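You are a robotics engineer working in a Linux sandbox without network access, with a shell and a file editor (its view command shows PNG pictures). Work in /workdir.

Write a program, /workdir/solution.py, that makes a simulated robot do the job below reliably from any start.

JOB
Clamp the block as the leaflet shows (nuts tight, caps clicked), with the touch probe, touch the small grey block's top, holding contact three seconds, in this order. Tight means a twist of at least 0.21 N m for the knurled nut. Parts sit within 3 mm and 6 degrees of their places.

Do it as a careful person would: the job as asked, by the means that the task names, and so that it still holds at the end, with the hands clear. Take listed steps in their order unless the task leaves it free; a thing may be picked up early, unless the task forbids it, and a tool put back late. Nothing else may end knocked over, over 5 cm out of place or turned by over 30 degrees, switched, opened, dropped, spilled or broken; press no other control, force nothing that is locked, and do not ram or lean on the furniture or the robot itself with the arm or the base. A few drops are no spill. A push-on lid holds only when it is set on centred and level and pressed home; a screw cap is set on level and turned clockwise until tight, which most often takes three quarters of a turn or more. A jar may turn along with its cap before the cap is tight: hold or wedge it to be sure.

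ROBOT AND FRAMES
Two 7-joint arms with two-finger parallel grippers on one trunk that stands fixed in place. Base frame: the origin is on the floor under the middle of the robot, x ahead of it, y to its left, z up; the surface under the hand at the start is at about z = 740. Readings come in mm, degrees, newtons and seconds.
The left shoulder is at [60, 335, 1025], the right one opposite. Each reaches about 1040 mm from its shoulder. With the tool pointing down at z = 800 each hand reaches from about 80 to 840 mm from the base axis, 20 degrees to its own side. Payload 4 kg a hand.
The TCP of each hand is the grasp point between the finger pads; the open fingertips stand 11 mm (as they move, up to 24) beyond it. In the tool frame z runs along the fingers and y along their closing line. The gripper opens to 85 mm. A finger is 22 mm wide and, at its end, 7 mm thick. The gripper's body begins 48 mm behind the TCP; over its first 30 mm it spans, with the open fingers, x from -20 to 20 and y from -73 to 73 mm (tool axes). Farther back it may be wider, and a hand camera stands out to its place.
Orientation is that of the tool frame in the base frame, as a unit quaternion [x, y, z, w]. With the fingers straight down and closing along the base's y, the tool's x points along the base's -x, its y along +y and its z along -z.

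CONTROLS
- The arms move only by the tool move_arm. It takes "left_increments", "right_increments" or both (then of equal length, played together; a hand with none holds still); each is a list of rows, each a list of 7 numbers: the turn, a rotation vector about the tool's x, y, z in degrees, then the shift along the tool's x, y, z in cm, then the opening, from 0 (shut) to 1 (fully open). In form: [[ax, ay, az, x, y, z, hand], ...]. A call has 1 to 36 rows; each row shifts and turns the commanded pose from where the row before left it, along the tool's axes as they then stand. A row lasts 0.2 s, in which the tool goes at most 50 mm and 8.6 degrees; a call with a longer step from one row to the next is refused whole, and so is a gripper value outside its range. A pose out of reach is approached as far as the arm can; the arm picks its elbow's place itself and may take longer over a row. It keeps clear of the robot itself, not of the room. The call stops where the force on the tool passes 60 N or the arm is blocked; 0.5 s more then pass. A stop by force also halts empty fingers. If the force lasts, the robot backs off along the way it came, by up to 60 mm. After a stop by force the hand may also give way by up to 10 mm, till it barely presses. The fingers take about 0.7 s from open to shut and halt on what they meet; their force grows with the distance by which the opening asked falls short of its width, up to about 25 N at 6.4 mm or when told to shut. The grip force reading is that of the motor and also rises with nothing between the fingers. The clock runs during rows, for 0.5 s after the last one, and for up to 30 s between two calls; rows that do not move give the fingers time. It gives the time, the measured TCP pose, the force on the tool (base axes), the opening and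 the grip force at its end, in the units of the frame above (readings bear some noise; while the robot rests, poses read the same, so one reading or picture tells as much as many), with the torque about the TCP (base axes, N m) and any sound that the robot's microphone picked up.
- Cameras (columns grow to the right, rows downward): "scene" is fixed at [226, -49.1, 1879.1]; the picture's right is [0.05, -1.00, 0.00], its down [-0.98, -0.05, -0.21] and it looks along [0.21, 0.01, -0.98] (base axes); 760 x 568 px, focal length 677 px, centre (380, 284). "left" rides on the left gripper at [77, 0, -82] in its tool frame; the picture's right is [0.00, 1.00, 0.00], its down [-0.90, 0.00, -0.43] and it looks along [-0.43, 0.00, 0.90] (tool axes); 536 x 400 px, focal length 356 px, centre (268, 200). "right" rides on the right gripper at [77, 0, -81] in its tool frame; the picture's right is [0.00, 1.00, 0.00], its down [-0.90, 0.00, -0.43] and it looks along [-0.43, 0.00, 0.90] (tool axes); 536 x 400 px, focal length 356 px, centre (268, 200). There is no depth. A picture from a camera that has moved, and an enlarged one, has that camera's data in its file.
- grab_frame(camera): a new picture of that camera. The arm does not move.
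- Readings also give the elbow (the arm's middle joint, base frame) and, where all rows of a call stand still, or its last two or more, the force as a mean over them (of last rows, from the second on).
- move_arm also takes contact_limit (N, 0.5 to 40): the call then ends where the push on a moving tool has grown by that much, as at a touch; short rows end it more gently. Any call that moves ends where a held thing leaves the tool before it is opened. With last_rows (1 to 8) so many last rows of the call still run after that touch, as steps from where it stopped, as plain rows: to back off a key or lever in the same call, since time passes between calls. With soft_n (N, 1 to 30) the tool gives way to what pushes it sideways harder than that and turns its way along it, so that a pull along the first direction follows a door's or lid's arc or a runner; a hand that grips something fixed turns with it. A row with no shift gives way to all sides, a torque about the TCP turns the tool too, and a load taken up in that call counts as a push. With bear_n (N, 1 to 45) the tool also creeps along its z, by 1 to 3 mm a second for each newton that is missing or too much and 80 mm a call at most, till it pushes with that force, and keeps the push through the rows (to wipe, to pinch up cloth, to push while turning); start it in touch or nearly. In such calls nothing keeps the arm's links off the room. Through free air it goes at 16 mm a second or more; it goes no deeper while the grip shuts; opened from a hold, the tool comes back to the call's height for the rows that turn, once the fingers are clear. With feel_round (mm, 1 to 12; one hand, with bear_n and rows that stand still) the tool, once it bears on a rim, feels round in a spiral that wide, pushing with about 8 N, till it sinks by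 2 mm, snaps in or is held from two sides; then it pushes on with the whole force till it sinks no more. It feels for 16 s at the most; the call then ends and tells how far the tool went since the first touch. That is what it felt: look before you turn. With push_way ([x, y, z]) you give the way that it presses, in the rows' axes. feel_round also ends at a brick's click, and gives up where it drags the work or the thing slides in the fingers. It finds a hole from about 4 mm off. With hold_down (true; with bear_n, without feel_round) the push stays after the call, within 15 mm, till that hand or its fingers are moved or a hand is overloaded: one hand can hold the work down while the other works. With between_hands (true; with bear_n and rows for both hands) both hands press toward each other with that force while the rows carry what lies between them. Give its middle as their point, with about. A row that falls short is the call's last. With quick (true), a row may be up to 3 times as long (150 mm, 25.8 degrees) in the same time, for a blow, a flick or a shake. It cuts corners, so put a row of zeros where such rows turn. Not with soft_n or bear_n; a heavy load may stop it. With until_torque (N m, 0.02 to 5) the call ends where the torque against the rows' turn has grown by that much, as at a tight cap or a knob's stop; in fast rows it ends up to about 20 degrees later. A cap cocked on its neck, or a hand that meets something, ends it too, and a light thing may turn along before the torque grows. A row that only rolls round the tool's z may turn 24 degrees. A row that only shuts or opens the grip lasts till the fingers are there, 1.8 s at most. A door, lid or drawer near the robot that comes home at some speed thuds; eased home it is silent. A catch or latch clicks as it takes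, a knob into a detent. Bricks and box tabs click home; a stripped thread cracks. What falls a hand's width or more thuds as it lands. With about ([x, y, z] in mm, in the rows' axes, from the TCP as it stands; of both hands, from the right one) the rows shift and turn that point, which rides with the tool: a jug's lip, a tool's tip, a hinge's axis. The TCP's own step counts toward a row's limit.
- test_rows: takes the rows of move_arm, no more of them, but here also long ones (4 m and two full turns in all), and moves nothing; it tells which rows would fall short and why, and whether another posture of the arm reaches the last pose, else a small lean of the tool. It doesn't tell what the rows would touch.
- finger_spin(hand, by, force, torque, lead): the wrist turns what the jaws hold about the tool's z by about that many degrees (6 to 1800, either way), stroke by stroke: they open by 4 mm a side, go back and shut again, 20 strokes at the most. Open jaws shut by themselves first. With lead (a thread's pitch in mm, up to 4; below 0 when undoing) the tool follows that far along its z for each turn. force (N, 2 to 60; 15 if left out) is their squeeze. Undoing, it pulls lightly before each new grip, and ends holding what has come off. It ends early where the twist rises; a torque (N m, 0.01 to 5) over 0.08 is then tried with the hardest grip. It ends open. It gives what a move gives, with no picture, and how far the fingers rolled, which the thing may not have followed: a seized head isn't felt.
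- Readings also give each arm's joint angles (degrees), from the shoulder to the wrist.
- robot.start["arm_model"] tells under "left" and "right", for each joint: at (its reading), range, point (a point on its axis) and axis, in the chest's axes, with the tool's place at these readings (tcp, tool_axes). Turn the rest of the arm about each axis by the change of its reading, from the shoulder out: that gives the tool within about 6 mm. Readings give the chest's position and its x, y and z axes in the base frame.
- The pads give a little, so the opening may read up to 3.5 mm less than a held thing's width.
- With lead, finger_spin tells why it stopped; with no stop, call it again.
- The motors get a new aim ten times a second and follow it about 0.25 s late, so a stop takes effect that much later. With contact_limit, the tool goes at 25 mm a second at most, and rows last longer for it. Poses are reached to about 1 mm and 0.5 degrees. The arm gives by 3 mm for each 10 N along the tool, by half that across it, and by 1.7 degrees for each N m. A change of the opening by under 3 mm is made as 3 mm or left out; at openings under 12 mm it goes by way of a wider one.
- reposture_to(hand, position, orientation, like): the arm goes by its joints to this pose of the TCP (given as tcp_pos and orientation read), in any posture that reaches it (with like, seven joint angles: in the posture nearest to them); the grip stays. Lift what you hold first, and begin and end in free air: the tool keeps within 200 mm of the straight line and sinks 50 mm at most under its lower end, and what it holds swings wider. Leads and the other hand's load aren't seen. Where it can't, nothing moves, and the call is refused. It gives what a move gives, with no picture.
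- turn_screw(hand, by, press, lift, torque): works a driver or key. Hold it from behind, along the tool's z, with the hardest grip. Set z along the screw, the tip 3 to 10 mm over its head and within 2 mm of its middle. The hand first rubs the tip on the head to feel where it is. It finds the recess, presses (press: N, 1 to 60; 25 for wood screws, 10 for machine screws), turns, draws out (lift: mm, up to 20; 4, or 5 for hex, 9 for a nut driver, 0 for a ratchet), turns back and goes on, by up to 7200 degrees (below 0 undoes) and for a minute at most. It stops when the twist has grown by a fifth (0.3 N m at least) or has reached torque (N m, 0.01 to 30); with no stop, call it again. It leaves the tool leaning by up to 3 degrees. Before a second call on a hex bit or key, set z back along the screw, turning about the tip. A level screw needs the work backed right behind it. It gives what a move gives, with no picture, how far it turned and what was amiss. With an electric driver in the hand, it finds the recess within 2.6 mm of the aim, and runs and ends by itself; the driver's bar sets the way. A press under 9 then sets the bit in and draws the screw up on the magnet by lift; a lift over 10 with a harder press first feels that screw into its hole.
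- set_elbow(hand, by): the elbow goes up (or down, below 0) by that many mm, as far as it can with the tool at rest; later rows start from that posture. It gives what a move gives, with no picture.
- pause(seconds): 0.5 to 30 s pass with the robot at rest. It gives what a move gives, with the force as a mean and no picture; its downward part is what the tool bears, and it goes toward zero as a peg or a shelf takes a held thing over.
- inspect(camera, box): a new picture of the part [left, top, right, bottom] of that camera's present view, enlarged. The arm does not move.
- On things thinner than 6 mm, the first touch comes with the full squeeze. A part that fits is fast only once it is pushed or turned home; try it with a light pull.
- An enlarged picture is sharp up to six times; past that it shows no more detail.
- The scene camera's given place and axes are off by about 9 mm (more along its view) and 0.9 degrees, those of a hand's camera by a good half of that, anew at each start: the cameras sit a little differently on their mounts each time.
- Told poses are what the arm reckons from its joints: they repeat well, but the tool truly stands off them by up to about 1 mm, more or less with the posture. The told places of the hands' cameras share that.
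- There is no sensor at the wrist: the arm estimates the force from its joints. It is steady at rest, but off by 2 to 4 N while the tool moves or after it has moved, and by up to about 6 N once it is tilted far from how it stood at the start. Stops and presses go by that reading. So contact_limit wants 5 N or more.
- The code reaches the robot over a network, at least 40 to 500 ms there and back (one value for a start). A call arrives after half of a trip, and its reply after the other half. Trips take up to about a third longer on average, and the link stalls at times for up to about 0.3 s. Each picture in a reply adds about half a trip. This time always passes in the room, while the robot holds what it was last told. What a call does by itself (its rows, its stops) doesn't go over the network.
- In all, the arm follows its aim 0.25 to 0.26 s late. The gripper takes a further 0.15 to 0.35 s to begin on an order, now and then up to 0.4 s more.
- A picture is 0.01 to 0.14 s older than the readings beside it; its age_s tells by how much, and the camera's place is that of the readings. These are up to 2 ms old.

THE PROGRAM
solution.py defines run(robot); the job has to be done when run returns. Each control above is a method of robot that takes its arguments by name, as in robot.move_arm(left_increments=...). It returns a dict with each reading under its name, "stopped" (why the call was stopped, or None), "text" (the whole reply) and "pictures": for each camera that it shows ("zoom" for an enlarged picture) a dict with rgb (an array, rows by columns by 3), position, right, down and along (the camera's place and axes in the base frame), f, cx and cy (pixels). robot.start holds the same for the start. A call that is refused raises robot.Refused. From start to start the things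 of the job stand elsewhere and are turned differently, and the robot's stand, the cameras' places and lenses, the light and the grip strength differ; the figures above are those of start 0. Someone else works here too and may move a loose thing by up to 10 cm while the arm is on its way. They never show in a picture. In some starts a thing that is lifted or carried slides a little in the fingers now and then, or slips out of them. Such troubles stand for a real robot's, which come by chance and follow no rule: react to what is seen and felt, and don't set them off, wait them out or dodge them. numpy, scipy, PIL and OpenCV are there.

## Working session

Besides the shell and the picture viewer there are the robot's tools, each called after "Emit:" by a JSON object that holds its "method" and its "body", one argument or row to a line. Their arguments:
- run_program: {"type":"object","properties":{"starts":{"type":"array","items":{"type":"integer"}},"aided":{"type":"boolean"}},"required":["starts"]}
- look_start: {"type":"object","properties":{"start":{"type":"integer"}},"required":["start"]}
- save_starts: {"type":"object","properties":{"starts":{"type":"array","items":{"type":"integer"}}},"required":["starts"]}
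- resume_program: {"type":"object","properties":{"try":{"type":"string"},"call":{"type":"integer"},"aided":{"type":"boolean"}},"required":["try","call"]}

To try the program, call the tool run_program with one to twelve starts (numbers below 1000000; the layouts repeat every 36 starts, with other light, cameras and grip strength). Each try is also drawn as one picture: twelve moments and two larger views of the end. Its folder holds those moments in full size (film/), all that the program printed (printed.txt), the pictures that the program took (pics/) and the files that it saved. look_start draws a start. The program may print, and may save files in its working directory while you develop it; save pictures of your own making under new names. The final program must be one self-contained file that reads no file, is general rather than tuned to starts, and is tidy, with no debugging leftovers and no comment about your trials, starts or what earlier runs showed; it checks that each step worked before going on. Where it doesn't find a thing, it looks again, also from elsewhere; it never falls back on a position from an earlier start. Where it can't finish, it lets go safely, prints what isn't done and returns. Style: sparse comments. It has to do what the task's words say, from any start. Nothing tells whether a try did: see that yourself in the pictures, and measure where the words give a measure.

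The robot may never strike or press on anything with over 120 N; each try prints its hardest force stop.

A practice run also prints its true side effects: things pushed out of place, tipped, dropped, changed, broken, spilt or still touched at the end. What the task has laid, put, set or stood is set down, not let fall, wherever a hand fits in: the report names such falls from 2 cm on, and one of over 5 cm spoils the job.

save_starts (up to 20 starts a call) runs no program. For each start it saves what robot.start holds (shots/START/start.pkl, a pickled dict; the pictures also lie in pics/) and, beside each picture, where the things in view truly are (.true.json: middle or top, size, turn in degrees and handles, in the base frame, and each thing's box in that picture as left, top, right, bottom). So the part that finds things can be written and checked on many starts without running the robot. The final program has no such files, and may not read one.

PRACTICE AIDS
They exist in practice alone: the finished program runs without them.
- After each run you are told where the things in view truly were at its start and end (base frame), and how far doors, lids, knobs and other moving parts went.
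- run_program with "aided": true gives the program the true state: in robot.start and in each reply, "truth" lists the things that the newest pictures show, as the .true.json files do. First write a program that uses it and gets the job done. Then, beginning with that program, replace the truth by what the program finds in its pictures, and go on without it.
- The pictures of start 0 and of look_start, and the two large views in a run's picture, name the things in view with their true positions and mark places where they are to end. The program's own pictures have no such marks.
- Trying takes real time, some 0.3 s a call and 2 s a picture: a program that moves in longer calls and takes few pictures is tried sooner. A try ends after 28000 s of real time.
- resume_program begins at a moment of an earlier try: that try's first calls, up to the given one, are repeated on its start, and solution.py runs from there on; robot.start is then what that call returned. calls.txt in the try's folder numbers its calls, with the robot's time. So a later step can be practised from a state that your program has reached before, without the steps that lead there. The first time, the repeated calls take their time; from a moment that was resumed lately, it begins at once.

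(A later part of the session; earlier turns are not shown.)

View /workdir/runs/016_start2/film.png

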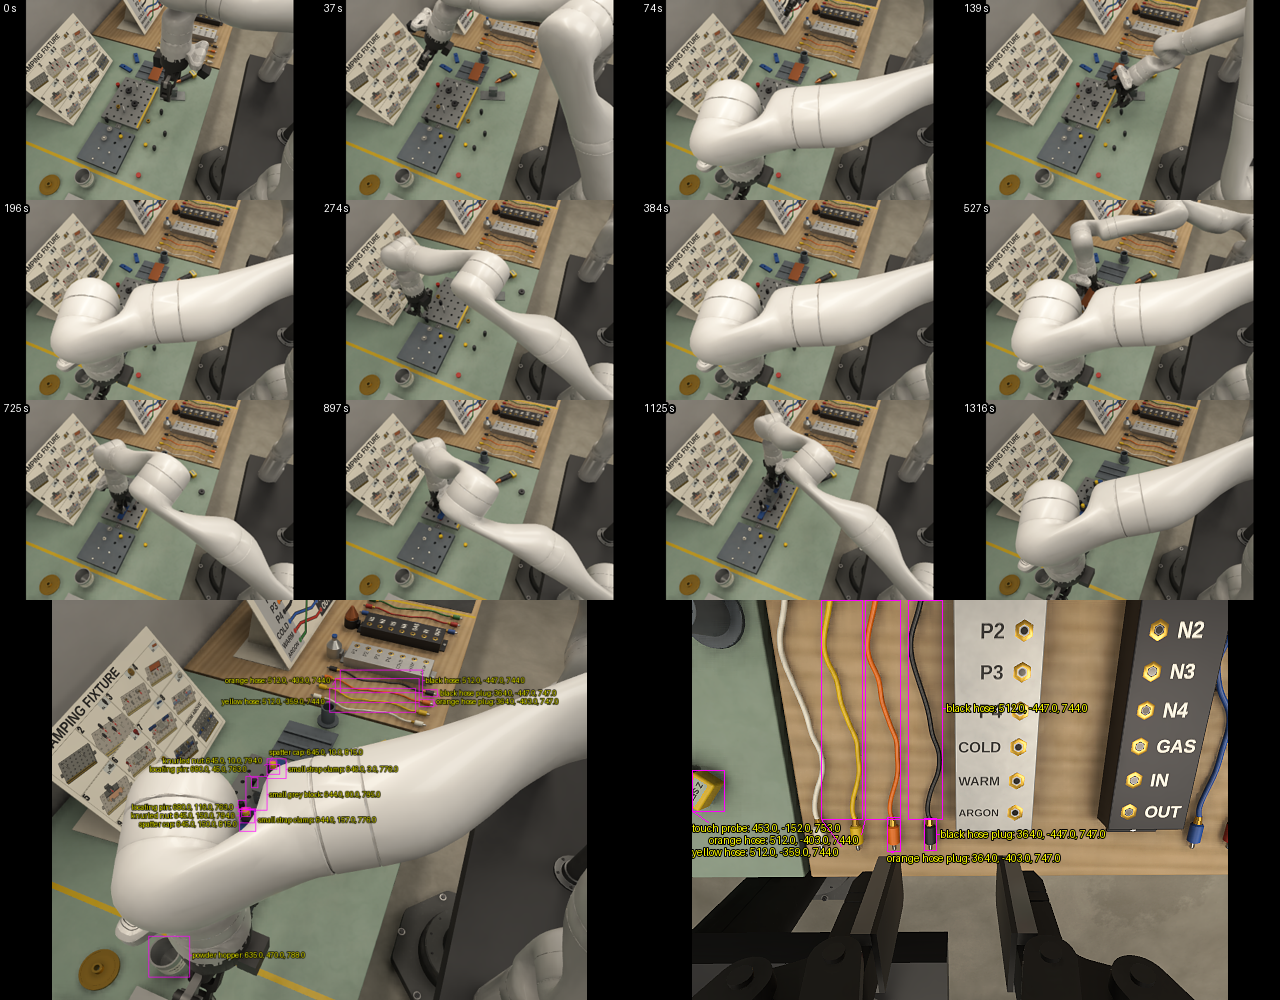

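```bash
cd /workdir && for s in 2 7 9 13; do tail -n 3 runs/016_start$s/log.txt | cut -c1-200; ls -la --time-style=full-iso runs/016_start$s/log.txt runs/016_start$s/n/001.jpg runs/016_start$s/film.png; done; ./lg 016_start9 190 | grep -vE ' (feed|sight|built|plate error|down|shut|load|== check)' | head -150
```

```text
644 1311/2875/62 examine [ 451.98 -150.01  752.9 ] <probe [452.5, -151.4, 752.7] t90 h-128 m0.55> [35, 37, 35] [n070]
644 1311/2875/62 == checkpoint 644 
644 1311/2875/62 == checkpoint 644 
-rw-r--r-- 1 agent agent 1496196 1970-01-01 00:00:00.000000000 +0000 runs/016_start2/film.png
-rw-r--r-- 1 agent agent   28599 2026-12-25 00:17:38.783772470 +0000 runs/016_start2/log.txt
-rw-r--r-- 1 agent agent   75882 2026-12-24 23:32:59.124954147 +0000 runs/016_start2/n/001.jpg
607 1233/2689/70 examine [ 455.26 -127.45  756.97] <probe [453.7, -126.8, 756.6] t90 h-10 m0.60> [35, 37, 35] [n072]
607 1233/2689/70 == checkpoint 607 
607 1233/2689/70 == checkpoint 607 
-rw-r--r-- 1 agent agent 1461109 1970-01-01 00:00:00.000000000 +0000 runs/016_start7/film.png
-rw-r--r-- 1 agent agent   25923 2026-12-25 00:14:34.493461131 +0000 runs/016_start7/log.txt
-rw-r--r-- 1 agent agent   89734 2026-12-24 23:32:50.779593738 +0000 runs/016_start7/n/001.jpg
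951 1664/3128/105 off track right (np.float64(36.310587760851064), np.float64(9.057045452536167)) ["right joints allow a turn about the tool's z of: [0.0, -290.0]", 'chest position: [-0.1, 0.0, 1024.8
954 1666/3133/105 MISHAP reposture_to was refused: it found no way there; nothing moved  
Not done: 1 x grey block, 2 x heel post, 2 x strap clamp, 2 x washer, 2 x knurled nut, 2 x spatter cap, the touch with the probe (reposture_to was refused: it found no way there; nothing moved)
-rw-r--r-- 1 agent agent 1433635 1970-01-01 00:00:00.000000000 +0000 runs/016_start9/film.png
-rw-r--r-- 1 agent agent   21290 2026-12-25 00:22:04.428129151 +0000 runs/016_start9/log.txt
-rw-r--r-- 1 agent agent   73324 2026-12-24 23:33:06.389452245 +0000 runs/016_start9/n/001.jpg
606 1421/3032/65 examine [371.69  45.72 753.05] <probe [371.4, 44.8, 752.9] t90 h53 m0.54> [37, 37, 36] [n077]
606 1421/3032/65 == checkpoint 606 
606 1421/3032/65 == checkpoint 606 
-rw-r--r-- 1 agent agent 1431307 1970-01-01 00:00:00.000000000 +0000 runs/016_start13/film.png
-rw-r--r-- 1 agent agent   28906 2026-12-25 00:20:15.923470349 +0000 runs/016_start13/log.txt
-rw-r--r-- 1 agent agent   87734 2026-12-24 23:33:14.445929657 +0000 runs/016_start13/n/001.jpg
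49 87 plate [594.74 -18.87 758. ] 0.025339103187048892 [-0.34 0.72 -1.41] 
49 87 survey [<plate [564.8, -236.0, 754.4] t0 h89 m0.54>, <probe [712.3, -65.0, 752.7] t90 h88 m0.67>, <clamp [391.7, -59.5, 746.0] t0 h36 m0.86>, <clamp [825.3, -274.0, 746.0] t0 h-28 m0.8
55 109 examine [674.74 -265.87 747. ] <block [676.8, -289.7, 772.4] t4 h83 m0.45> [36, 37, 36] [n001]
61 121 examine [485.74 34.13 747. ] <cap [486.6, 35.5, 748.1] t0 h33 m0.70> [36, 37, 36] [n002]
68 140 examine [455.74 343.13 754. ] <cap [454.4, 344.2, 748.1] t0 h118 m0.73> [35, 35, 18] [n003]
74 152 examine [551.74 121.13 754. ] <bush [552.4, 120.9, 748.8] t91 h147 m0.70> [35, 36, 37] [n004]
74 152 hop 10.0 left grip 0 c0.0 <nut [678.6, 105.5, 766.1] t0 h48 m0.71> (c0.0 yaw-14 tilt0 open42 rise0.0) -> <nut [349.7, 20.6, 748.0] t0 h0 m1.00> (c0.0 yaw-45 tilt0 open42 rise0.0) 
88 178 hop 10.0 left grip 0 c0.0 <pin [492.8, -67.5, 760.5] t0 h-50 m0.66> (c0.0 yaw-45 tilt0 open27 rise0.0) -> <pin [629.7, 16.1, 763.5] t0 h0 m1.00> (c0.0 yaw-30 tilt0 open27 rise0.0) 
96 192 MISHAP locating pin: slipped out of the hand 
142 262 search [<plate [564.8, -236.0, 754.4] t0 h89 m0.81>, <probe [712.3, -65.0, 752.7] t90 h88 m0.71>, <clamp [391.7, -59.5, 746.0] t0 h36 m0.78>, <clamp [825.3, -274.0, 746.0] t0 h-28 m0
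142 262 hop 12.0 left grip 0 c0.0 <pin [616.9, 10.2, 778.5] t0 h-168 m0.71> (c0.0 yaw-30 tilt0 open27 rise0.0) -> <pin [629.7, 16.1, 763.5] t0 h0 m1.00> (c0.0 yaw-30 tilt0 open27 rise0.0) 
163 293 confirm <pin [629.8, 16.3, 763.4] t0 h17 m0.67> [0.1 0.13 -0.11] True [n010]
163 293 hop 10.8 left grip 0 c0.0 <pin [751.2, 254.0, 760.5] t0 h-173 m0.56> (c0.6 yaw-30 tilt0 open27 rise0.0) -> <pin [629.8, -53.9, 763.5] t0 h0 m1.00> (c0.2 yaw-45 tilt0 open27 rise0.0) 
183 323 confirm <pin [629.8, -53.8, 763.1] t0 h15 m0.68> [0.06 0.04 -0.36] True [n013]
183 323 hop 10.7 left grip 0 c0.0 <pin [729.6, 134.5, 760.5] t0 h-122 m0.61> (c0.7 yaw-15 tilt0 open27 rise0.0) -> <pin [559.7, 16.1, 763.5] t0 h0 m1.00> (c0.0 yaw-45 tilt0 open27 rise0.0) 
203 352 confirm <pin [559.8, 16.0, 762.6] t0 h-37 m0.65> [0.06 -0.1 -0.93] True [n016]
203 352 hop 10.0 left grip 0 c0.0 <pin [434.3, 27.5, 760.5] t0 h1 m0.60> (c0.0 yaw-45 tilt0 open27 rise0.0) -> <pin [559.8, -53.9, 763.5] t0 h0 m1.00> (c0.0 yaw-45 tilt0 open27 rise0.0) 
223 380 confirm <pin [560.0, -53.5, 763.2] t0 h6 m0.68> [0.29 0.35 -0.32] True [n019]
223 380 hop 30.4 right grip 165 c2.5 <bush [735.2, 7.3, 745.8] t0 h126 m0.70> (c2.6 yaw60 tilt14 open25 rise0.0) -> <bush [419.7, 80.6, 745.7] t0 h0 m1.00> (c0.8 yaw0 tilt15 open29 rise0.0) 
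238 413 hop 14.7 left grip 0 c0.6 <bush [419.7, 80.6, 745.7] t0 h-126 m1.00> (c0.0 yaw-30 tilt0 open29 rise0.0) -> <bush [594.7, 51.1, 763.7] t0 h0 m1.00> (c2.0 yaw-30 tilt0 open25 rise0.0) 
259 451 confirm <bush [595.0, 50.9, 763.5] t0 h-4 m0.66> [0.33 -0.19 -0.16] True [n024]
259 451 hop 18.6 left grip 91 c6.3 <bush [552.4, 120.9, 748.8] t91 h147 m0.62> (c2.3 yaw-90 tilt0 open26 rise0.0) -> <bush [419.7, 80.6, 749.0] t91 h147 m1.00> (c0.0 yaw-30 tilt0 open30 rise
279 491 examine [419.74 80.56 748.95] <bush [423.8, 78.4, 748.6] t89 h58 m0.73> [35, 35, 37] [n027]
279 491 hop 40.0 left grip 59 c3.4 <bush [423.8, 78.4, 748.6] t89 h58 m0.73> (c2.4 yaw58 tilt29 open29 rise0.0) -> <bush [434.7, -129.4, 745.7] t0 h0 m1.00> (c11.5 yaw45 tilt59 open29 rise3.
299 532 examine [434.74 -129.44 745.7 ] <bush [434.8, -129.6, 745.8] t0 h-153 m0.81> [35, 37, 36] [n030]
299 532 hop 14.7 right grip 0 c0.6 <bush [434.8, -129.6, 745.8] t0 h-153 m0.81> (c0.0 yaw29 tilt0 open29 rise0.0) -> <bush [594.8, -88.9, 763.7] t0 h0 m1.00> (c2.0 yaw29 tilt0 open25 rise0.0
320 569 confirm <bush [595.0, -88.9, 763.5] t0 h11 m0.65> [0.22 -0.01 -0.2 ] True [n033]
320 569 hop 12.8 right grip 0 c0.0 <plate [564.8, -236.0, 754.4] t0 h89 m0.81> (c1.7 yaw89 tilt0 open63 rise0.4) -> <plate [594.7, -18.9, 761.0] t0 h90 m1.00> (c1.1 yaw90 tilt0 open63 rise0.
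340 600 confirm <plate [595.6, -18.7, 759.6] t0 h89 m0.73> [0.91 0.13 -1.37] True [n036]
340 600 hop 11.4 right grip 0 c0.0 <block [676.8, -289.7, 772.4] t4 h83 m0.41> (c1.2 yaw83 tilt4 open31 rise0.0) -> <block [594.7, -18.9, 795.0] t0 h90 m1.00> (c0.2 yaw90 tilt0 open31 rise0.
348 614 MISHAP grey block: slipped out of the hand 
400 704 examine [254.74 316.13 775. ] <block [203.7, 281.9, 787.2] t16 h91 m0.11> [35, 37, 35] [n038]
406 713 examine [578.74 379.13 789. ] <block [581.1, 416.6, 771.8] t0 h18 m-0.51> [35, 35, 37] [n039]
411 722 off track left (np.float64(109.07600950965112), np.float64(25.9650021345895)) ["left joints allow a turn about the tool's z of: [310.0, -100.0]", 'chest position: [-0.1, 0.0, 1024.8]
416 735 examine [254.74 70.13 775. ] <block [214.5, 58.4, 768.0] t16 h89 m0.00> [35, 36, 37] [n040]
417 737 off track left (np.float64(84.73569162882221), np.float64(11.233779284886676)) ["left joints allow a turn about the tool's z of: [20.0, -60.0]", 'chest position: [-0.1, 0.0, 1024.8]'
420 739 MISHAP reposture_to was refused: it found no way there; nothing moved 
421 740 off track left (np.float64(391.6008409373242), np.float64(37.21709155492491)) ["left joints allow a turn about the tool's z of: [30.0, 0.0]", 'chest position: [-0.1, 0.0, 1024.8]', '
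475 828 examine [254.74 -7.87 789. ] <block [217.8, -23.4, 756.7] t14 h90 m-0.02> [36, 36, 37] [n041]
481 839 examine [254.74 163.13 789. ] <block [224.5, 212.2, 763.5] t6 h88 m-0.01> [37, 35, 36] [n042]
487 850 examine [254.74 -247.87 782. ] <block [204.3, -209.9, 788.7] t15 h88 m0.09> [36, 36, 35] [n043]
494 865 examine [254.74 340.13 789. ] <block [205.2, 368.7, 787.3] t14 h103 m-0.10> [35, 36, 36] [n044]
494 865 search [<probe [712.3, -65.0, 752.7] t90 h88 m0.69>, <clamp [391.7, -59.5, 746.0] t0 h36 m0.79>, <clamp [825.3, -274.0, 746.0] t0 h-28 m0.79>, <washer [613.3, 198.3, 767.1] t0 h-46 m
546 955 examine [569.74 418.13 747. ] <block [584.3, 454.2, 788.8] t15 h-1 m-0.04> [35, 19, 36] [n045]
552 966 examine [254.74 262.13 775. ] <block [204.1, 226.1, 790.8] t15 h90 m0.07> [35, 35, 36] [n046]
557 979 off track left (np.float64(35.56037301180331), np.float64(8.909370855285287)) ["left joints allow a turn about the tool's z of: [300.0, -90.0]", 'chest position: [-0.1, 0.0, 1024.8]'
560 982 MISHAP reposture_to was refused: it found no way there; nothing moved 
611 1065 examine [254.74 -211.87 782. ] <block [200.9, -157.6, 777.7] t17 h91 m0.04> [36, 37, 36] [n047]
617 1078 examine [254.74 10.13 782. ] <block [223.6, -5.6, 755.4] t15 h89 m-0.09> [36, 37, 37] [n048]
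624 1094 examine [254.74 244.13 782. ] <block [218.6, 249.4, 759.2] t11 h90 m-0.03> [37, 36, 35] [n049]
630 1105 examine [254.74 304.13 782. ] <block [226.1, 265.7, 781.2] t18 h90 m-0.06> [35, 36, 37] [n050]
630 1105 search [<probe [712.3, -65.0, 752.7] t90 h88 m0.68>, <clamp [391.7, -59.5, 746.0] t0 h36 m0.77>, <clamp [825.3, -274.0, 746.0] t0 h-28 m0.79>, <washer [613.3, 198.3, 767.1] t0 h-46 
630 1105 MISHAP grey block: not found 
680 1191 off track right (np.float64(92.42508562501035), np.float64(32.63991812601719)) ["right joints allow a turn about the tool's z of: [40.0, -300.0]", 'chest position: [-0.1, 0.0, 1024.
683 1194 MISHAP reposture_to was refused: it found no way there; nothing moved 
734 1281 examine [566.74 397.13 747. ] <block [617.7, 346.1, 779.0] t14 h163 m-0.38> [37, 17, 36] [n051]
740 1291 examine [254.74 52.13 775. ] <block [227.0, 49.4, 762.3] t14 h86 m-0.02> [35, 35, 36] [n052]
741 1293 off track left (np.float64(100.65548230517155), np.float64(7.311260562587807)) ["left joints allow a turn about the tool's z of: [0.0, -110.0]", 'chest position: [-0.1, 0.0, 1024.8]
750 1307 examine [254.74 -61.87 775. ] <block [226.3, -54.2, 764.3] t8 h90 m-0.02> [36, 35, 35] [n053]
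756 1319 examine [254.74 301.13 775. ] <block [214.7, 264.8, 771.0] t0 h102 m-0.12> [36, 35, 36] [n054]
756 1319 search [<probe [712.3, -65.0, 752.7] t90 h88 m0.68>, <clamp [391.7, -59.5, 746.0] t0 h36 m0.78>, <clamp [825.3, -274.0, 746.0] t0 h-28 m0.78>, <washer [613.3, 198.3, 767.1] t0 h-46 
756 1319 MISHAP grey block: not found 
807 1404 examine [254.74 31.13 789. ] <block [229.9, 26.8, 767.7] t12 h91 m0.02> [36, 37, 36] [n055]
814 1419 examine [254.74 214.13 782. ] <block [223.3, 254.2, 766.6] t1 h90 m-0.02> [35, 37, 35] [n056]
820 1433 examine [254.74 373.13 782. ] <block [205.2, 347.0, 793.4] t14 h91 m0.10> [35, 35, 37] [n057]
827 1451 examine [254.74 -373.87 782. ] <block [203.8, -360.3, 791.2] t12 h76 m-0.09> [36, 37, 35] [n058]
827 1451 search [<probe [712.3, -65.0, 752.7] t90 h88 m0.67>, <clamp [391.7, -59.5, 746.0] t0 h36 m0.78>, <clamp [825.3, -274.0, 746.0] t0 h-28 m0.78>, <washer [613.3, 198.3, 767.1] t0 h-46 
827 1451 MISHAP grey block: not found 
878 1537 examine [254.74 -73.87 782. ] <block [213.8, -24.2, 787.4] t12 h83 m-0.16> [35, 36, 35] [n059]
884 1550 examine [254.74 172.13 782. ] <block [226.5, 127.2, 764.0] t11 h90 m-0.01> [35, 35, 37] [n060]
885 1554 off track left (np.float64(131.58478763352406), np.float64(17.356703801313017)) ["left joints allow a turn about the tool's z of: [0.0, -40.0]", 'chest position: [-0.1, 0.0, 1024.8]
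888 1557 MISHAP reposture_to was refused: it found no way there; nothing moved 
889 1558 off track left (np.float64(435.44140410429395), np.float64(30.180708861415997)) ["left joints allow a turn about the tool's z of: [0.0, -110.0]", 'chest position: [-0.1, 0.0, 1024.8
940 1640 examine [254.74 82.13 775. ] <block [226.9, 33.9, 762.1] t10 h88 m-0.07> [36, 37, 36] [n061]
946 1652 examine [254.74 -271.87 775. ] <block [214.8, -283.4, 782.3] t16 h97 m-0.09> [37, 36, 36] [n062]
951 1664 off track right (np.float64(36.310587760851064), np.float64(9.057045452536167)) ["right joints allow a turn about the tool's z of: [0.0, -290.0]", 'chest position: [-0.1, 0.0, 1024.
954 1666 MISHAP reposture_to was refused: it found no way there; nothing moved 
```

```bash
cd /workdir && head -c 600 runs/016_start9/calls.txt; echo; sed -n '90,97p;343,349p' runs/016_start9/calls.txt | cut -c1-330; sed -n '192,197p' runs/016_start2/calls.txt | cut -c1-330; ls runs/016_start9 runs/016_start9/pics | head -40; ./lg 016_start9 250 | sed -n '/^340 /,/^400 /p'
```

```text
1 6.8 s reposture_to
2 13.6 s reposture_to
3 16.8 s move_arm
4 17.1 s grab_frame
5 20.0 s move_arm
6 20.3 s grab_frame
7 22.5 s move_arm
8 22.8 s grab_frame
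9 26.0 s move_arm
10 26.2 s grab_frame
11 31.4 s move_arm
12 31.7 s grab_frame
13 36.0 s move_arm
14 36.3 s grab_frame
15 39.1 s move_arm
16 39.4 s grab_frame
17 41.1 s move_arm
18 41.5 s grab_frame
19 44.0 s move_arm
20 44.2 s grab_frame
21 45.8 s move_arm
22 46.1 s grab_frame
23 47.7 s move_arm
24 48.0 s grab_frame
25 50.0 s move_arm
26 50.2 s grab_frame
27 53.5 s move_arm
28 56.6 s move_arm
29 57.0 s grab_frame
30 59.1 s move_arm
31 59.
90 181.4 s inspect
91 183.0 s move_arm
92 185.2 s move_arm
93 186.6 s move_arm
94 188.2 s move_arm
95 189.6 s move_arm
96 191.6 s move_arm
97 192.6 s move_arm
343 604.4 s move_arm
344 607.2 s move_arm
345 608.9 s move_arm
346 610.4 s move_arm
347 612.0 s move_arm
348 614.3 s move_arm
349 615.3 s move_arm
192 300.9 s move_arm
193 302.9 s move_arm
194 304.1 s move_arm
195 305.5 s move_arm
196 306.8 s move_arm
197 307.6 s move_arm
runs/016_start9:
c163.pkl
c183.pkl
c203.pkl
c223.pkl
c259.pkl
c320.pkl
c340.pkl
c74.pkl
calls.txt
film
film.png
log.txt
n
pics
printed.txt
solution.py

runs/016_start9/pics:
000_left.json
000_left.png
000_right.json
000_right.png
000_scene.json
000_scene.png
006_left.json
006_left.png
009_left.json
009_left.png
011_left.json
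011_left.png
014_left.json
014_left.png
017_left.json
017_left.png
019_left.json
019_left.png
022_left.json
022_left.png
024_left.json
340 600 confirm <plate [595.6, -18.7, 759.6] t0 h89 m0.73> [0.91 0.13 -1.37] True [n036]
340 600 == checkpoint 340 
340 600 hop 11.4 right grip 0 c0.0 <block [676.8, -289.7, 772.4] t4 h83 m0.41> (c1.2 yaw83 tilt4 open31 rise0.0) -> <block [594.7, -18.9, 795.0] t0 h90 m1.00> (c0.2 yaw90 tilt0 open31 rise0.0) 
342 603 sight <block [677.6, -290.3, 772.4] t4 h83 m0.42> [0.87 -0.57 -0. ] [n037]
344 607 down None [0.92 0.52 -0.91] [-2.1 -0.5 -0.1] 
345 609 shut 20.1 20 [0.72 0.72 0.39] [-2.4 -0.1 0.1] 
348 614 MISHAP grey block: slipped out of the hand 
400 704 examine [254.74 316.13 775. ] <block [203.7, 281.9, 787.2] t16 h91 m0.11> [35, 37, 35] [n038]
```

```bash
cd /workdir && for s in 7 13; do ./lg 016_start$s 200 | grep -vE ' (feed|sight|built|plate error|down|shut|load|== check|confirm|spin)' | sed -E 's/\(c[0-9.]+ yaw/(/g; s/ open[0-9]+//g'| cut -c1-170; done
```

```text
49 73 plate [545.87 30.45 758. ] 0.09312913688351744 [0.33 0.39 0.14] 
49 73 survey [<plate [485.6, -188.2, 755.0] t0 h89 m0.59>, <probe [456.1, -109.3, 758.1] t83 h-1 m0.43>, <clamp [361.2, -242.1, 746.0] t0 h133 m0.84>, <washer [564.6, 247
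55 98 examine [642. -180.55 747. ] <block [641.1, -204.6, 782.8] t0 h92 m0.34> [35, 35, 37] [n001]
61 105 examine [609. -150.55 747. ] <clamp [569.6, -170.7, 759.1] t8 h0 m-0.25> [37, 35, 35] [n002]
68 119 examine [567. 317.45 768. ] <cap [567.1, 316.4, 766.1] t0 h67 m0.70> [36, 35, 37] [n003]
74 127 examine [429. 407.45 747. ] <cap [429.7, 407.5, 748.1] t0 h17 m0.69> [37, 36, 35] [n004]
80 136 examine [567. 248.45 747. ] <nut [564.1, 247.8, 752.4] t36 h170 m0.19> [36, 36, 35] [n005]
86 146 examine [615. 176.45 775. ] <pin [615.5, 175.7, 760.5] t0 h-90 m0.63> [35, 36, 37] [n006]
92 154 examine [594. 395.45 747. ] <pin [593.0, 390.8, 747.6] t89 h92 m0.59> [37, 36, 35] [n007]
93 156 hop 10.0 right grip 0 c0.0 <nut [601.4, -31.6, 766.1] t0 h-178 m0.80> (29 tilt0 rise0.0) -> <nut [330.9, 50.2, 748.0] t0 h0 m1.00> (59 tilt0 rise0.0) 
108 179 hop 12.0 left grip 0 c0.0 <pin [615.5, 175.7, 760.5] t0 h-90 m0.63> (-14 tilt0 rise0.0) -> <pin [580.8, 65.5, 763.5] t0 h0 m1.00> (-30 tilt0 rise0.0) 
129 209 hop 10.2 left grip 0 c0.0 <pin [663.2, 405.3, 760.5] t0 h-148 m0.51> (59 tilt0 rise0.0) -> <pin [580.9, -4.5, 763.5] t0 h0 m1.00> (-45 tilt0 rise0.0) 
149 240 hop 10.8 left grip 14 c0.0 <pin [369.0, 391.8, 760.5] t0 h-97 m0.54> (15 tilt14 rise0.0) -> <pin [510.8, 65.4, 763.5] t0 h0 m1.00> (-75 tilt14 rise0.0) 
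169 269 hop 39.6 left grip 119 c0.7 <pin [593.0, 390.8, 747.6] t89 h92 m0.59> (-87 tilt30 rise1.0) -> <pin [335.9, -64.8, 748.0] t90 h135 m1.00> (-45 tilt29 rise0.6) 
189 300 examine [335.87 -64.78 748. ] <pin [336.9, -65.5, 747.7] t90 h134 m0.61> [36, 37, 35] [n021]
189 300 hop 25.8 right grip 59 c0.7 <pin [336.9, -65.5, 747.7] t90 h134 m0.61> (134 tilt30 rise1.0) -> <pin [510.9, -4.6, 763.5] t0 h0 m1.00> (-30 tilt59 rise1.6) 
210 336 hop 14.7 left grip 0 c0.6 <bush [671.8, 137.5, 745.8] t0 h-171 m0.83> (-14 tilt0 rise0.0) -> <bush [545.8, 100.4, 763.7] t0 h0 m1.00> (-30 tilt0 rise0.0) 
231 369 hop 12.7 left grip 0 c0.6 <bush [472.1, 267.4, 763.8] t0 h78 m0.85> (-14 tilt0 rise0.0) -> <bush [546.0, -39.6, 763.7] t0 h0 m1.00> (-45 tilt0 rise0.0) 
251 395 hop 14.2 right grip 0 c0.0 <plate [485.6, -188.2, 755.0] t0 h89 m0.59> (89 tilt0 rise0.0) -> <plate [545.9, 30.4, 761.0] t0 h90 m1.00> (90 tilt0 rise0.0) 
272 425 hop 10.6 right grip 0 c0.0 <block [641.1, -204.6, 782.8] t0 h92 m0.34> (92 tilt0 rise0.0) -> <block [545.9, 30.4, 795.0] t0 h90 m1.00> (90 tilt0 rise0.0) 
293 450 hop 12.9 left grip 0 c0.7 <post [384.0, 0.2, 753.3] t0 h-28 m0.78> (-45 tilt0 rise0.0) -> <post [545.7, 135.4, 756.4] t0 h0 m1.00> (-75 tilt0 rise0.0) 
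314 478 hop 11.9 left grip 0 c0.7 <post [685.7, 6.5, 753.4] t0 h-169 m0.82> (-30 tilt0 rise0.0) -> <post [546.0, -74.6, 756.4] t0 h0 m1.00> (-75 tilt0 rise0.0) 
334 502 hop 14.4 right grip 0 c0.0 <clamp [361.2, -242.1, 746.0] t0 h133 m0.84> (-46 tilt0 rise0.0) -> <clamp [545.7, 107.4, 775.9] t0 h-89 m1.00> (90 tilt0 rise0.0) 
400 594 gone <probe [456.1, -109.3, 758.1] t83 h-1 m-0.28> 
400 594 search [<washer [564.6, 247.6, 767.1] t0 h54 m0.81>, <washer [565.0, 201.4, 767.1] t0 h-90 m0.75>, <nut [373.0, 122.2, 748.1] t0 h-162 m0.70>, <cap [567.1, 316.4,
400 594 hop 15.5 right grip 0 c1.5 <clamp [626.9, -179.6, 746.0] t0 h115 m0.88> (115 tilt0 rise0.1) -> <clamp [546.0, -46.6, 775.9] t0 h90 m1.00> (90 tilt0 rise0.0) 
427 633 hop 17.4 left grip 0 c0.3 <washer [565.0, 201.4, 767.1] t0 h-90 m0.75> (-14 tilt0 rise0.0) -> <washer [545.8, 100.4, 783.8] t0 h0 m1.00> (-45 tilt0 rise3.0) 
448 660 hop 15.4 left grip 0 c0.3 <washer [564.6, 247.6, 767.1] t0 h54 m0.81> (-14 tilt0 rise0.0) -> <washer [546.0, -39.6, 783.8] t0 h0 m1.00> (-45 tilt0 rise3.0) 
468 683 hop 10.6 left grip 0 c0.0 <nut [373.0, 122.2, 748.1] t0 h-162 m0.70> (-30 tilt0 rise0.0) -> <nut [545.8, 100.4, 793.8] t0 h0 m1.00> (-30 tilt0 rise0.0) 
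493 894 hop 12.0 right grip 0 c0.0 <nut [330.9, 50.2, 748.0] t0 h0 m0.59> (59 tilt0 rise0.0) -> <nut [546.0, -39.6, 793.8] t0 h0 m1.00> (29 tilt0 rise0.0) 
519 1113 hop 15.0 left grip 0 c0.5 <cap [567.1, 316.4, 766.1] t0 h67 m0.60> (-75 tilt0 rise0.0) -> <cap [545.8, 100.4, 814.2] t0 h0 m1.00> (-30 tilt0 rise0.0) 
536 1140 >> heard: snap 
536 1140 press [545.49 100.59 832.74] [-3.7 1.1 11.7] 
541 1144 hop 13.3 left grip 0 c0.5 <cap [429.7, 407.5, 748.1] t0 h17 m0.52> (14 tilt0 rise0.0) -> <cap [546.0, -39.6, 814.2] t0 h0 m1.00> (-45 tilt0 rise0.0) 
557 1166 >> heard: snap 
557 1166 press [545.49 -39.35 833.25] [-2.7 2. 11.2] 
562 1171 hop 21.7 right grip 45 c0.0 <probe [455.3, -127.5, 757.0] t91 h-11 m0.63> (-11 tilt46 rise0.0) -> <probe [545.9, 30.4, 887.2] t0 h0 m1.00> (-45 tilt45 rise0.0) 
578 1197 touch STOP9 touch[-0.12 0.51 1.69] 1.2 [2.1 0.8 3.4] 
593 1212 held [-0.12 0.71 1.69] 1.2 [np.float64(7.1), np.float64(7.2), np.float64(7.1), np.float64(7.2)] [n070]
607 1233 examine [455.26 -127.45 756.97] <probe [453.7, -126.8, 756.6] t90 h-10 m0.60> [35, 37, 35] [n072]
49 88 plate [644.32 -19.29 758. ] 0.061530252451466344 [-0.27 0.75 0.64] 
49 88 survey [<plate [584.2, -237.8, 754.7] t0 h89 m0.62>, <probe [532.9, -62.3, 764.4] t70 h11 m0.47>, <clamp [478.1, -118.6, 746.0] t0 h-74 m0.87>, <clamp [882.2, -286.
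55 114 examine [745.32 -188.29 747. ] <block [757.5, -212.3, 771.0] t0 h116 m0.48> [36, 36, 36] [n001]
62 131 examine [748.32 129.71 747. ] <cap [748.2, 130.1, 748.1] t0 h45 m0.62> [36, 35, 36] [n002]
68 142 examine [586.32 -56.29 747. ] <nut [581.0, -57.2, 746.8] t24 h175 m0.11> [36, 36, 36] [n003]
74 154 examine [496.32 0.71 747. ] <pin [499.1, -4.2, 747.8] t90 h115 m0.57> [36, 36, 36] [n004]
74 154 hop 15.4 right grip 75 c0.0 <probe [532.9, -62.3, 764.4] t70 h11 m0.47> (11 tilt4 rise0.0) -> <probe [379.3, 40.4, 752.7] t90 h45 m1.00> (45 tilt14 rise0.0) 
95 196 examine [379.32 40.35 752.7 ] <probe [371.7, 45.7, 753.0] t90 h53 m0.55> [37, 37, 36] [n007]
95 196 hop 10.9 left grip 0 c0.5 <cap [620.2, 97.9, 766.1] t0 h-37 m0.66> (-30 tilt0 rise0.0) -> <cap [424.3, -24.6, 748.0] t0 h0 m1.00> (-45 tilt0 rise0.0) 
110 226 hop 11.0 right grip 0 c0.0 <nut [689.8, -39.8, 766.1] t0 h64 m0.78> (29 tilt0 rise0.0) -> <nut [379.3, -99.6, 748.0] t0 h0 m1.00> (29 tilt0 rise0.0) 
125 256 hop 12.6 left grip 0 c0.0 <pin [525.2, 24.0, 760.5] t0 h-12 m0.67> (-30 tilt0 rise0.0) -> <pin [679.3, 15.7, 763.5] t0 h0 m1.00> (-30 tilt0 rise0.0) 
146 293 hop 10.9 left grip 14 c0.0 <pin [782.2, 217.6, 760.5] t0 h-135 m0.62> (-15 tilt15 rise0.0) -> <pin [679.4, -54.3, 763.5] t0 h0 m1.00> (-75 tilt14 rise0.0) 
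166 324 hop 10.0 left grip 0 c0.0 <pin [533.8, 118.4, 760.5] t0 h-23 m0.68> (-30 tilt0 rise0.0) -> <pin [609.3, 15.7, 763.5] t0 h0 m1.00> (-45 tilt0 rise0.0) 
186 354 hop 24.8 right grip 59 c2.2 <pin [499.1, -4.2, 747.8] t90 h115 m0.57> (-64 tilt30 rise0.9) -> <pin [609.4, -54.3, 763.5] t0 h0 m1.00> (150 tilt59 rise0.0) 
208 400 hop 14.7 left grip 180 c0.6 <bush [618.8, -12.9, 763.8] t0 h-22 m0.75> (-45 tilt0 rise0.0) -> <bush [644.2, 50.7, 763.7] t0 h0 m1.00> (-29 tilt0 rise0.0) 
229 438 hop 16.3 right grip 180 c0.6 <bush [532.0, 160.5, 745.8] t0 h-13 m0.78> (0 tilt0 rise0.0) -> <bush [644.4, -89.3, 763.7] t0 h0 m1.00> (30 tilt0 rise0.0) 
250 475 hop 12.6 right grip 0 c0.0 <plate [584.2, -237.8, 754.7] t0 h89 m0.62> (89 tilt0 rise0.1) -> <plate [644.3, -19.3, 761.0] t0 h90 m1.00> (90 tilt0 rise0.0) 
273 516 felt [-0.29 -2.25 -0.67] [1.8 1.8 -1.4] ['chest position: [0.1, 0.1, 1024.8]', 'chest axes: [[1.0, 0.0, 0.0], [0.0, 1.0, 0.0], [0.0, 0.0, 1.0]]', 'STOP5 it sank a
279 524 hop 11.8 right grip 14 c0.0 <block [757.5, -212.3, 771.0] t0 h116 m0.48> (-63 tilt15 rise0.0) -> <block [644.3, -19.3, 795.0] t0 h90 m1.00> (90 tilt14 rise0.0) 
300 561 hop 12.8 left grip 0 c0.7 <post [435.5, 148.6, 753.3] t0 h8 m0.74> (-30 tilt0 rise0.0) -> <post [644.2, 85.7, 756.4] t0 h0 m1.00> (-59 tilt0 rise0.0) 
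321 593 hop 13.8 left grip 14 c0.8 <post [785.9, 289.9, 753.3] t0 h-149 m0.86> (0 tilt15 rise0.0) -> <post [644.4, -124.3, 756.4] t0 h0 m1.00> (-90 tilt14 rise0.0) 
341 624 hop 11.1 left grip 0 c0.0 <clamp [478.1, -118.6, 746.0] t0 h-74 m0.87> (-74 tilt0 rise0.0) -> <clamp [644.2, 57.7, 775.9] t0 h-89 m1.00> (-89 tilt0 rise0.0) 
361 654 hop 20.6 right grip 29 c4.5 <clamp [882.2, -286.5, 746.0] t0 h19 m0.87> (19 tilt29 rise0.0) -> <clamp [644.4, -96.3, 775.9] t0 h90 m1.00> (90 tilt29 rise0.0) 
382 690 hop 17.4 left grip 0 c0.3 <washer [663.2, 151.7, 767.1] t0 h-101 m0.77> (-14 tilt0 rise0.0) -> <washer [644.2, 50.7, 783.8] t0 h0 m1.00> (-45 tilt0 rise3.0) 
403 724 hop 31.6 left grip 0 c0.3 <washer [662.9, 197.9, 767.1] t0 h26 m0.87> (-14 tilt0 rise0.0) -> <washer [479.3, -79.6, 742.0] t0 h0 m1.00> (-45 tilt0 rise3.0) 
423 757 examine [479.32 -79.65 742. ] <washer [478.9, -80.0, 742.1] t0 h-10 m0.57> [36, 36, 36] [n054]
423 757 hop 18.2 right grip 0 c3.4 <washer [478.9, -80.0, 742.1] t0 h-10 m0.57> (29 tilt0 rise0.5) -> <washer [644.4, -89.3, 783.8] t0 h0 m1.00> (45 tilt0 rise0.6) 
444 790 hop 12.0 left grip 0 c0.0 <nut [504.9, 289.4, 748.1] t0 h139 m0.81> (0 tilt0 rise0.0) -> <nut [644.2, 50.7, 793.8] t0 h0 m1.00> (-30 tilt0 rise0.0) 
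470 1016 hop 12.3 right grip 0 c0.0 <nut [379.3, -99.6, 748.0] t0 h-90 m1.00> (29 tilt0 rise0.0) -> <nut [644.4, -89.3, 793.8] t0 h0 m1.00> (29 tilt0 rise0.0) 
502 1249 hop 14.7 left grip 0 c0.5 <cap [424.3, -24.6, 748.0] t0 h0 m1.00> (-45 tilt0 rise0.0) -> <cap [644.2, 50.7, 814.2] t0 h0 m1.00> (-30 tilt0 rise0.0) 
519 1280 >> heard: snap 
519 1280 press [644.71 50.34 832.97] [-4.9 1.6 12.2] 
524 1286 hop 25.0 left grip 14 c1.1 <cap [748.2, 130.1, 748.1] t0 h45 m0.62> (-29 tilt14 rise0.0) -> <cap [474.3, -9.6, 748.0] t0 h0 m1.00> (-90 tilt14 rise0.0) 
525 1289 off track left (np.float64(7.566096999071703), np.float64(0.4502080585261571)) ["left joints allow a turn about the tool's z of: [190.0, -220.0]", 'chest positio
539 1310 hop 14.7 right grip 0 c0.5 <cap [474.3, -9.6, 748.0] t0 h90 m1.00> (45 tilt0 rise0.0) -> <cap [644.4, -89.3, 814.2] t0 h0 m1.00> (29 tilt0 rise0.0) 
556 1340 >> heard: snap 
556 1340 press [644.26 -89.43 833.5 ] [-1.3 -1.6 12.3] 
561 1346 hop 19.5 right grip 59 c0.0 <probe [371.7, 45.7, 753.0] t90 h53 m0.55> (53 tilt30 rise0.2) -> <probe [644.3, -19.3, 887.2] t0 h0 m1.00> (105 tilt59 rise0.0) 
562 1349 off track right (np.float64(6.257386521714007), np.float64(0.34465115747626046)) ["right joints allow a turn about the tool's z of: [200.0, -200.0]", 'chest posi
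577 1375 touch STOP11 touch[-0.11 0.33 -0.92] -1.0 [0.9 1.7 2.1] 
592 1394 held [-0.01 0.23 -0.92] -1.0 [np.float64(6.0), np.float64(5.9), np.float64(5.8), np.float64(5.9)] [n075]
606 1421 examine [371.69 45.72 753.05] <probe [371.4, 44.8, 752.9] t90 h53 m0.54> [37, 37, 36] [n077]
```

```bash
cd /workdir && grep -E 'checkpoint|survey' runs/016_start2/log.txt | cut -c1-40 | tr '\n' ';'; echo; for s in 0 1 6; do grep -E 'checkpoint' runs/015_start$s/log.txt | cut -c1-22 | tr '\n' ';'; echo; done; ./lg 015_start0 220 | grep -B8 -A3 -i -E 'slip|lost|left the' | head -40
```

```text
49 77/160/19 survey [<plate [602.8, -137;62 116/225/22 == checkpoint 62 ;169 272/533/33 == checkpoint 169 ;189 296/583/34 == checkpoint 189 ;269 414/803/44 == checkpoint 269 ;289 443/865/47 == checkpoint 289 ;315 480/957/49 == checkpoint 315 ;335 506/1013/49 == checkpoint 335 ;356 537/1077/50 == checkpoint 356 ;377 570/1147/51 == checkpoint 377 ;398 599/1208/52 == checkpoint 398 ;419 628/1267/53 == checkpoint 419 ;440 663/1346/54 == checkpoint 440 ;461 699/1430/54 == checkpoint 461 ;482 728/1492/56 == checkpoint 482 ;502 751/1549/57 == checkpoint 502 ;527 967/2032/58 == checkpoint 527 ;552 1183/2554/59 == checkpoint 552 ;573 1212/2621/60 == checkpoint 573 ;596 1241/2691/61 == checkpoint 596 ;644 1311/2875/62 == checkpoint 644 ;644 1311/2875/62 == checkpoint 644 ;
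86 172/236/55 == check;208 344/530/67 == chec;248 396/609/70 == chec;337 517/782/75 == chec;358 548/825/76 == chec;
55 117/190/41 == check;169 281/382/53 == chec;209 334/556/56 == chec;230 364/598/57 == chec;252 402/649/58 == chec;294 457/728/60 == chec;394 609/963/68 == chec;492 743/1169/79 == che;563 1205/1916/83 == ch;
74 182/244/47 == check;209 449/666/73 == chec;339 704/1009/93 == che;359 739/1050/94 == che;379 778/1105/95 == che;441 909/1294/108 == ch;481 989/1413/109 == ch;522 1060/1520/112 == c;579 1512/2260/114 == c;
242 390 feed None [0.1 -0.18 2.87] [-0.6 0.7 2.3] 
243 392 feed None [-0. -0.38 0.57] [-0.9 1.4 4.9] 
248 396 confirm <bush [544.8, -91.0, 764.6] t0 h-50 m0.53> [0.16 -0.19 0.85] [n030]
248 396 == checkpoint 248 
248 396 hop 12.4 right grip 0 c0.0 <plate [484.4, -238.9, 754.9] t0 h89 m0.66> (c1.4 yaw89 tilt0 open63 rise0.0) -> <plate [544.5, -20.8, 761.0] t0 h90 m1.00> (c1.1 yaw90 tilt0 open63 rise0.0) 
251 405 sight <plate [485.0, -239.1, 754.9] t0 h90 m0.80> [0.53 -0.13 -0. ] [n031]
253 408 down None [-0.47 0.02 -0.4 ] [-1. -0.9 1.4] 
254 410 shut 52.0 52 [-0.37 -0.18 0. ] [0.1 -2.2 1.3] 
257 414 MISHAP the right arm was stopped: STOP7 the held thing left the tool
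303 472 search [<probe [734.0, -344.0, 751.3] t92 h106 m0.57>, <clamp [334.7, -107.8, 746.0] t0 h-46 m0.78>, <clamp [295.4, -301.3, 746.0] t0 h-176 m0.76>, <washer [563.1, 150.2, 767.1] t0 h-31 m0.72>, <washer [563.0, 19
303 472 hop 13.0 left grip 0 c0.0 <plate [544.2, -19.4, 761.0] t0 h89 m0.88> (c1.0 yaw-90 tilt0 open63 rise0.0) -> <plate [364.5, 149.6, 743.0] t0 h135 m1.00> (c1.9 yaw-45 tilt0 open63 rise0.0) 
305 478 sight <plate [544.1, -19.8, 761.0] t0 h89 m0.71> [-0.03 -0.43 -0. ] [n032]
```

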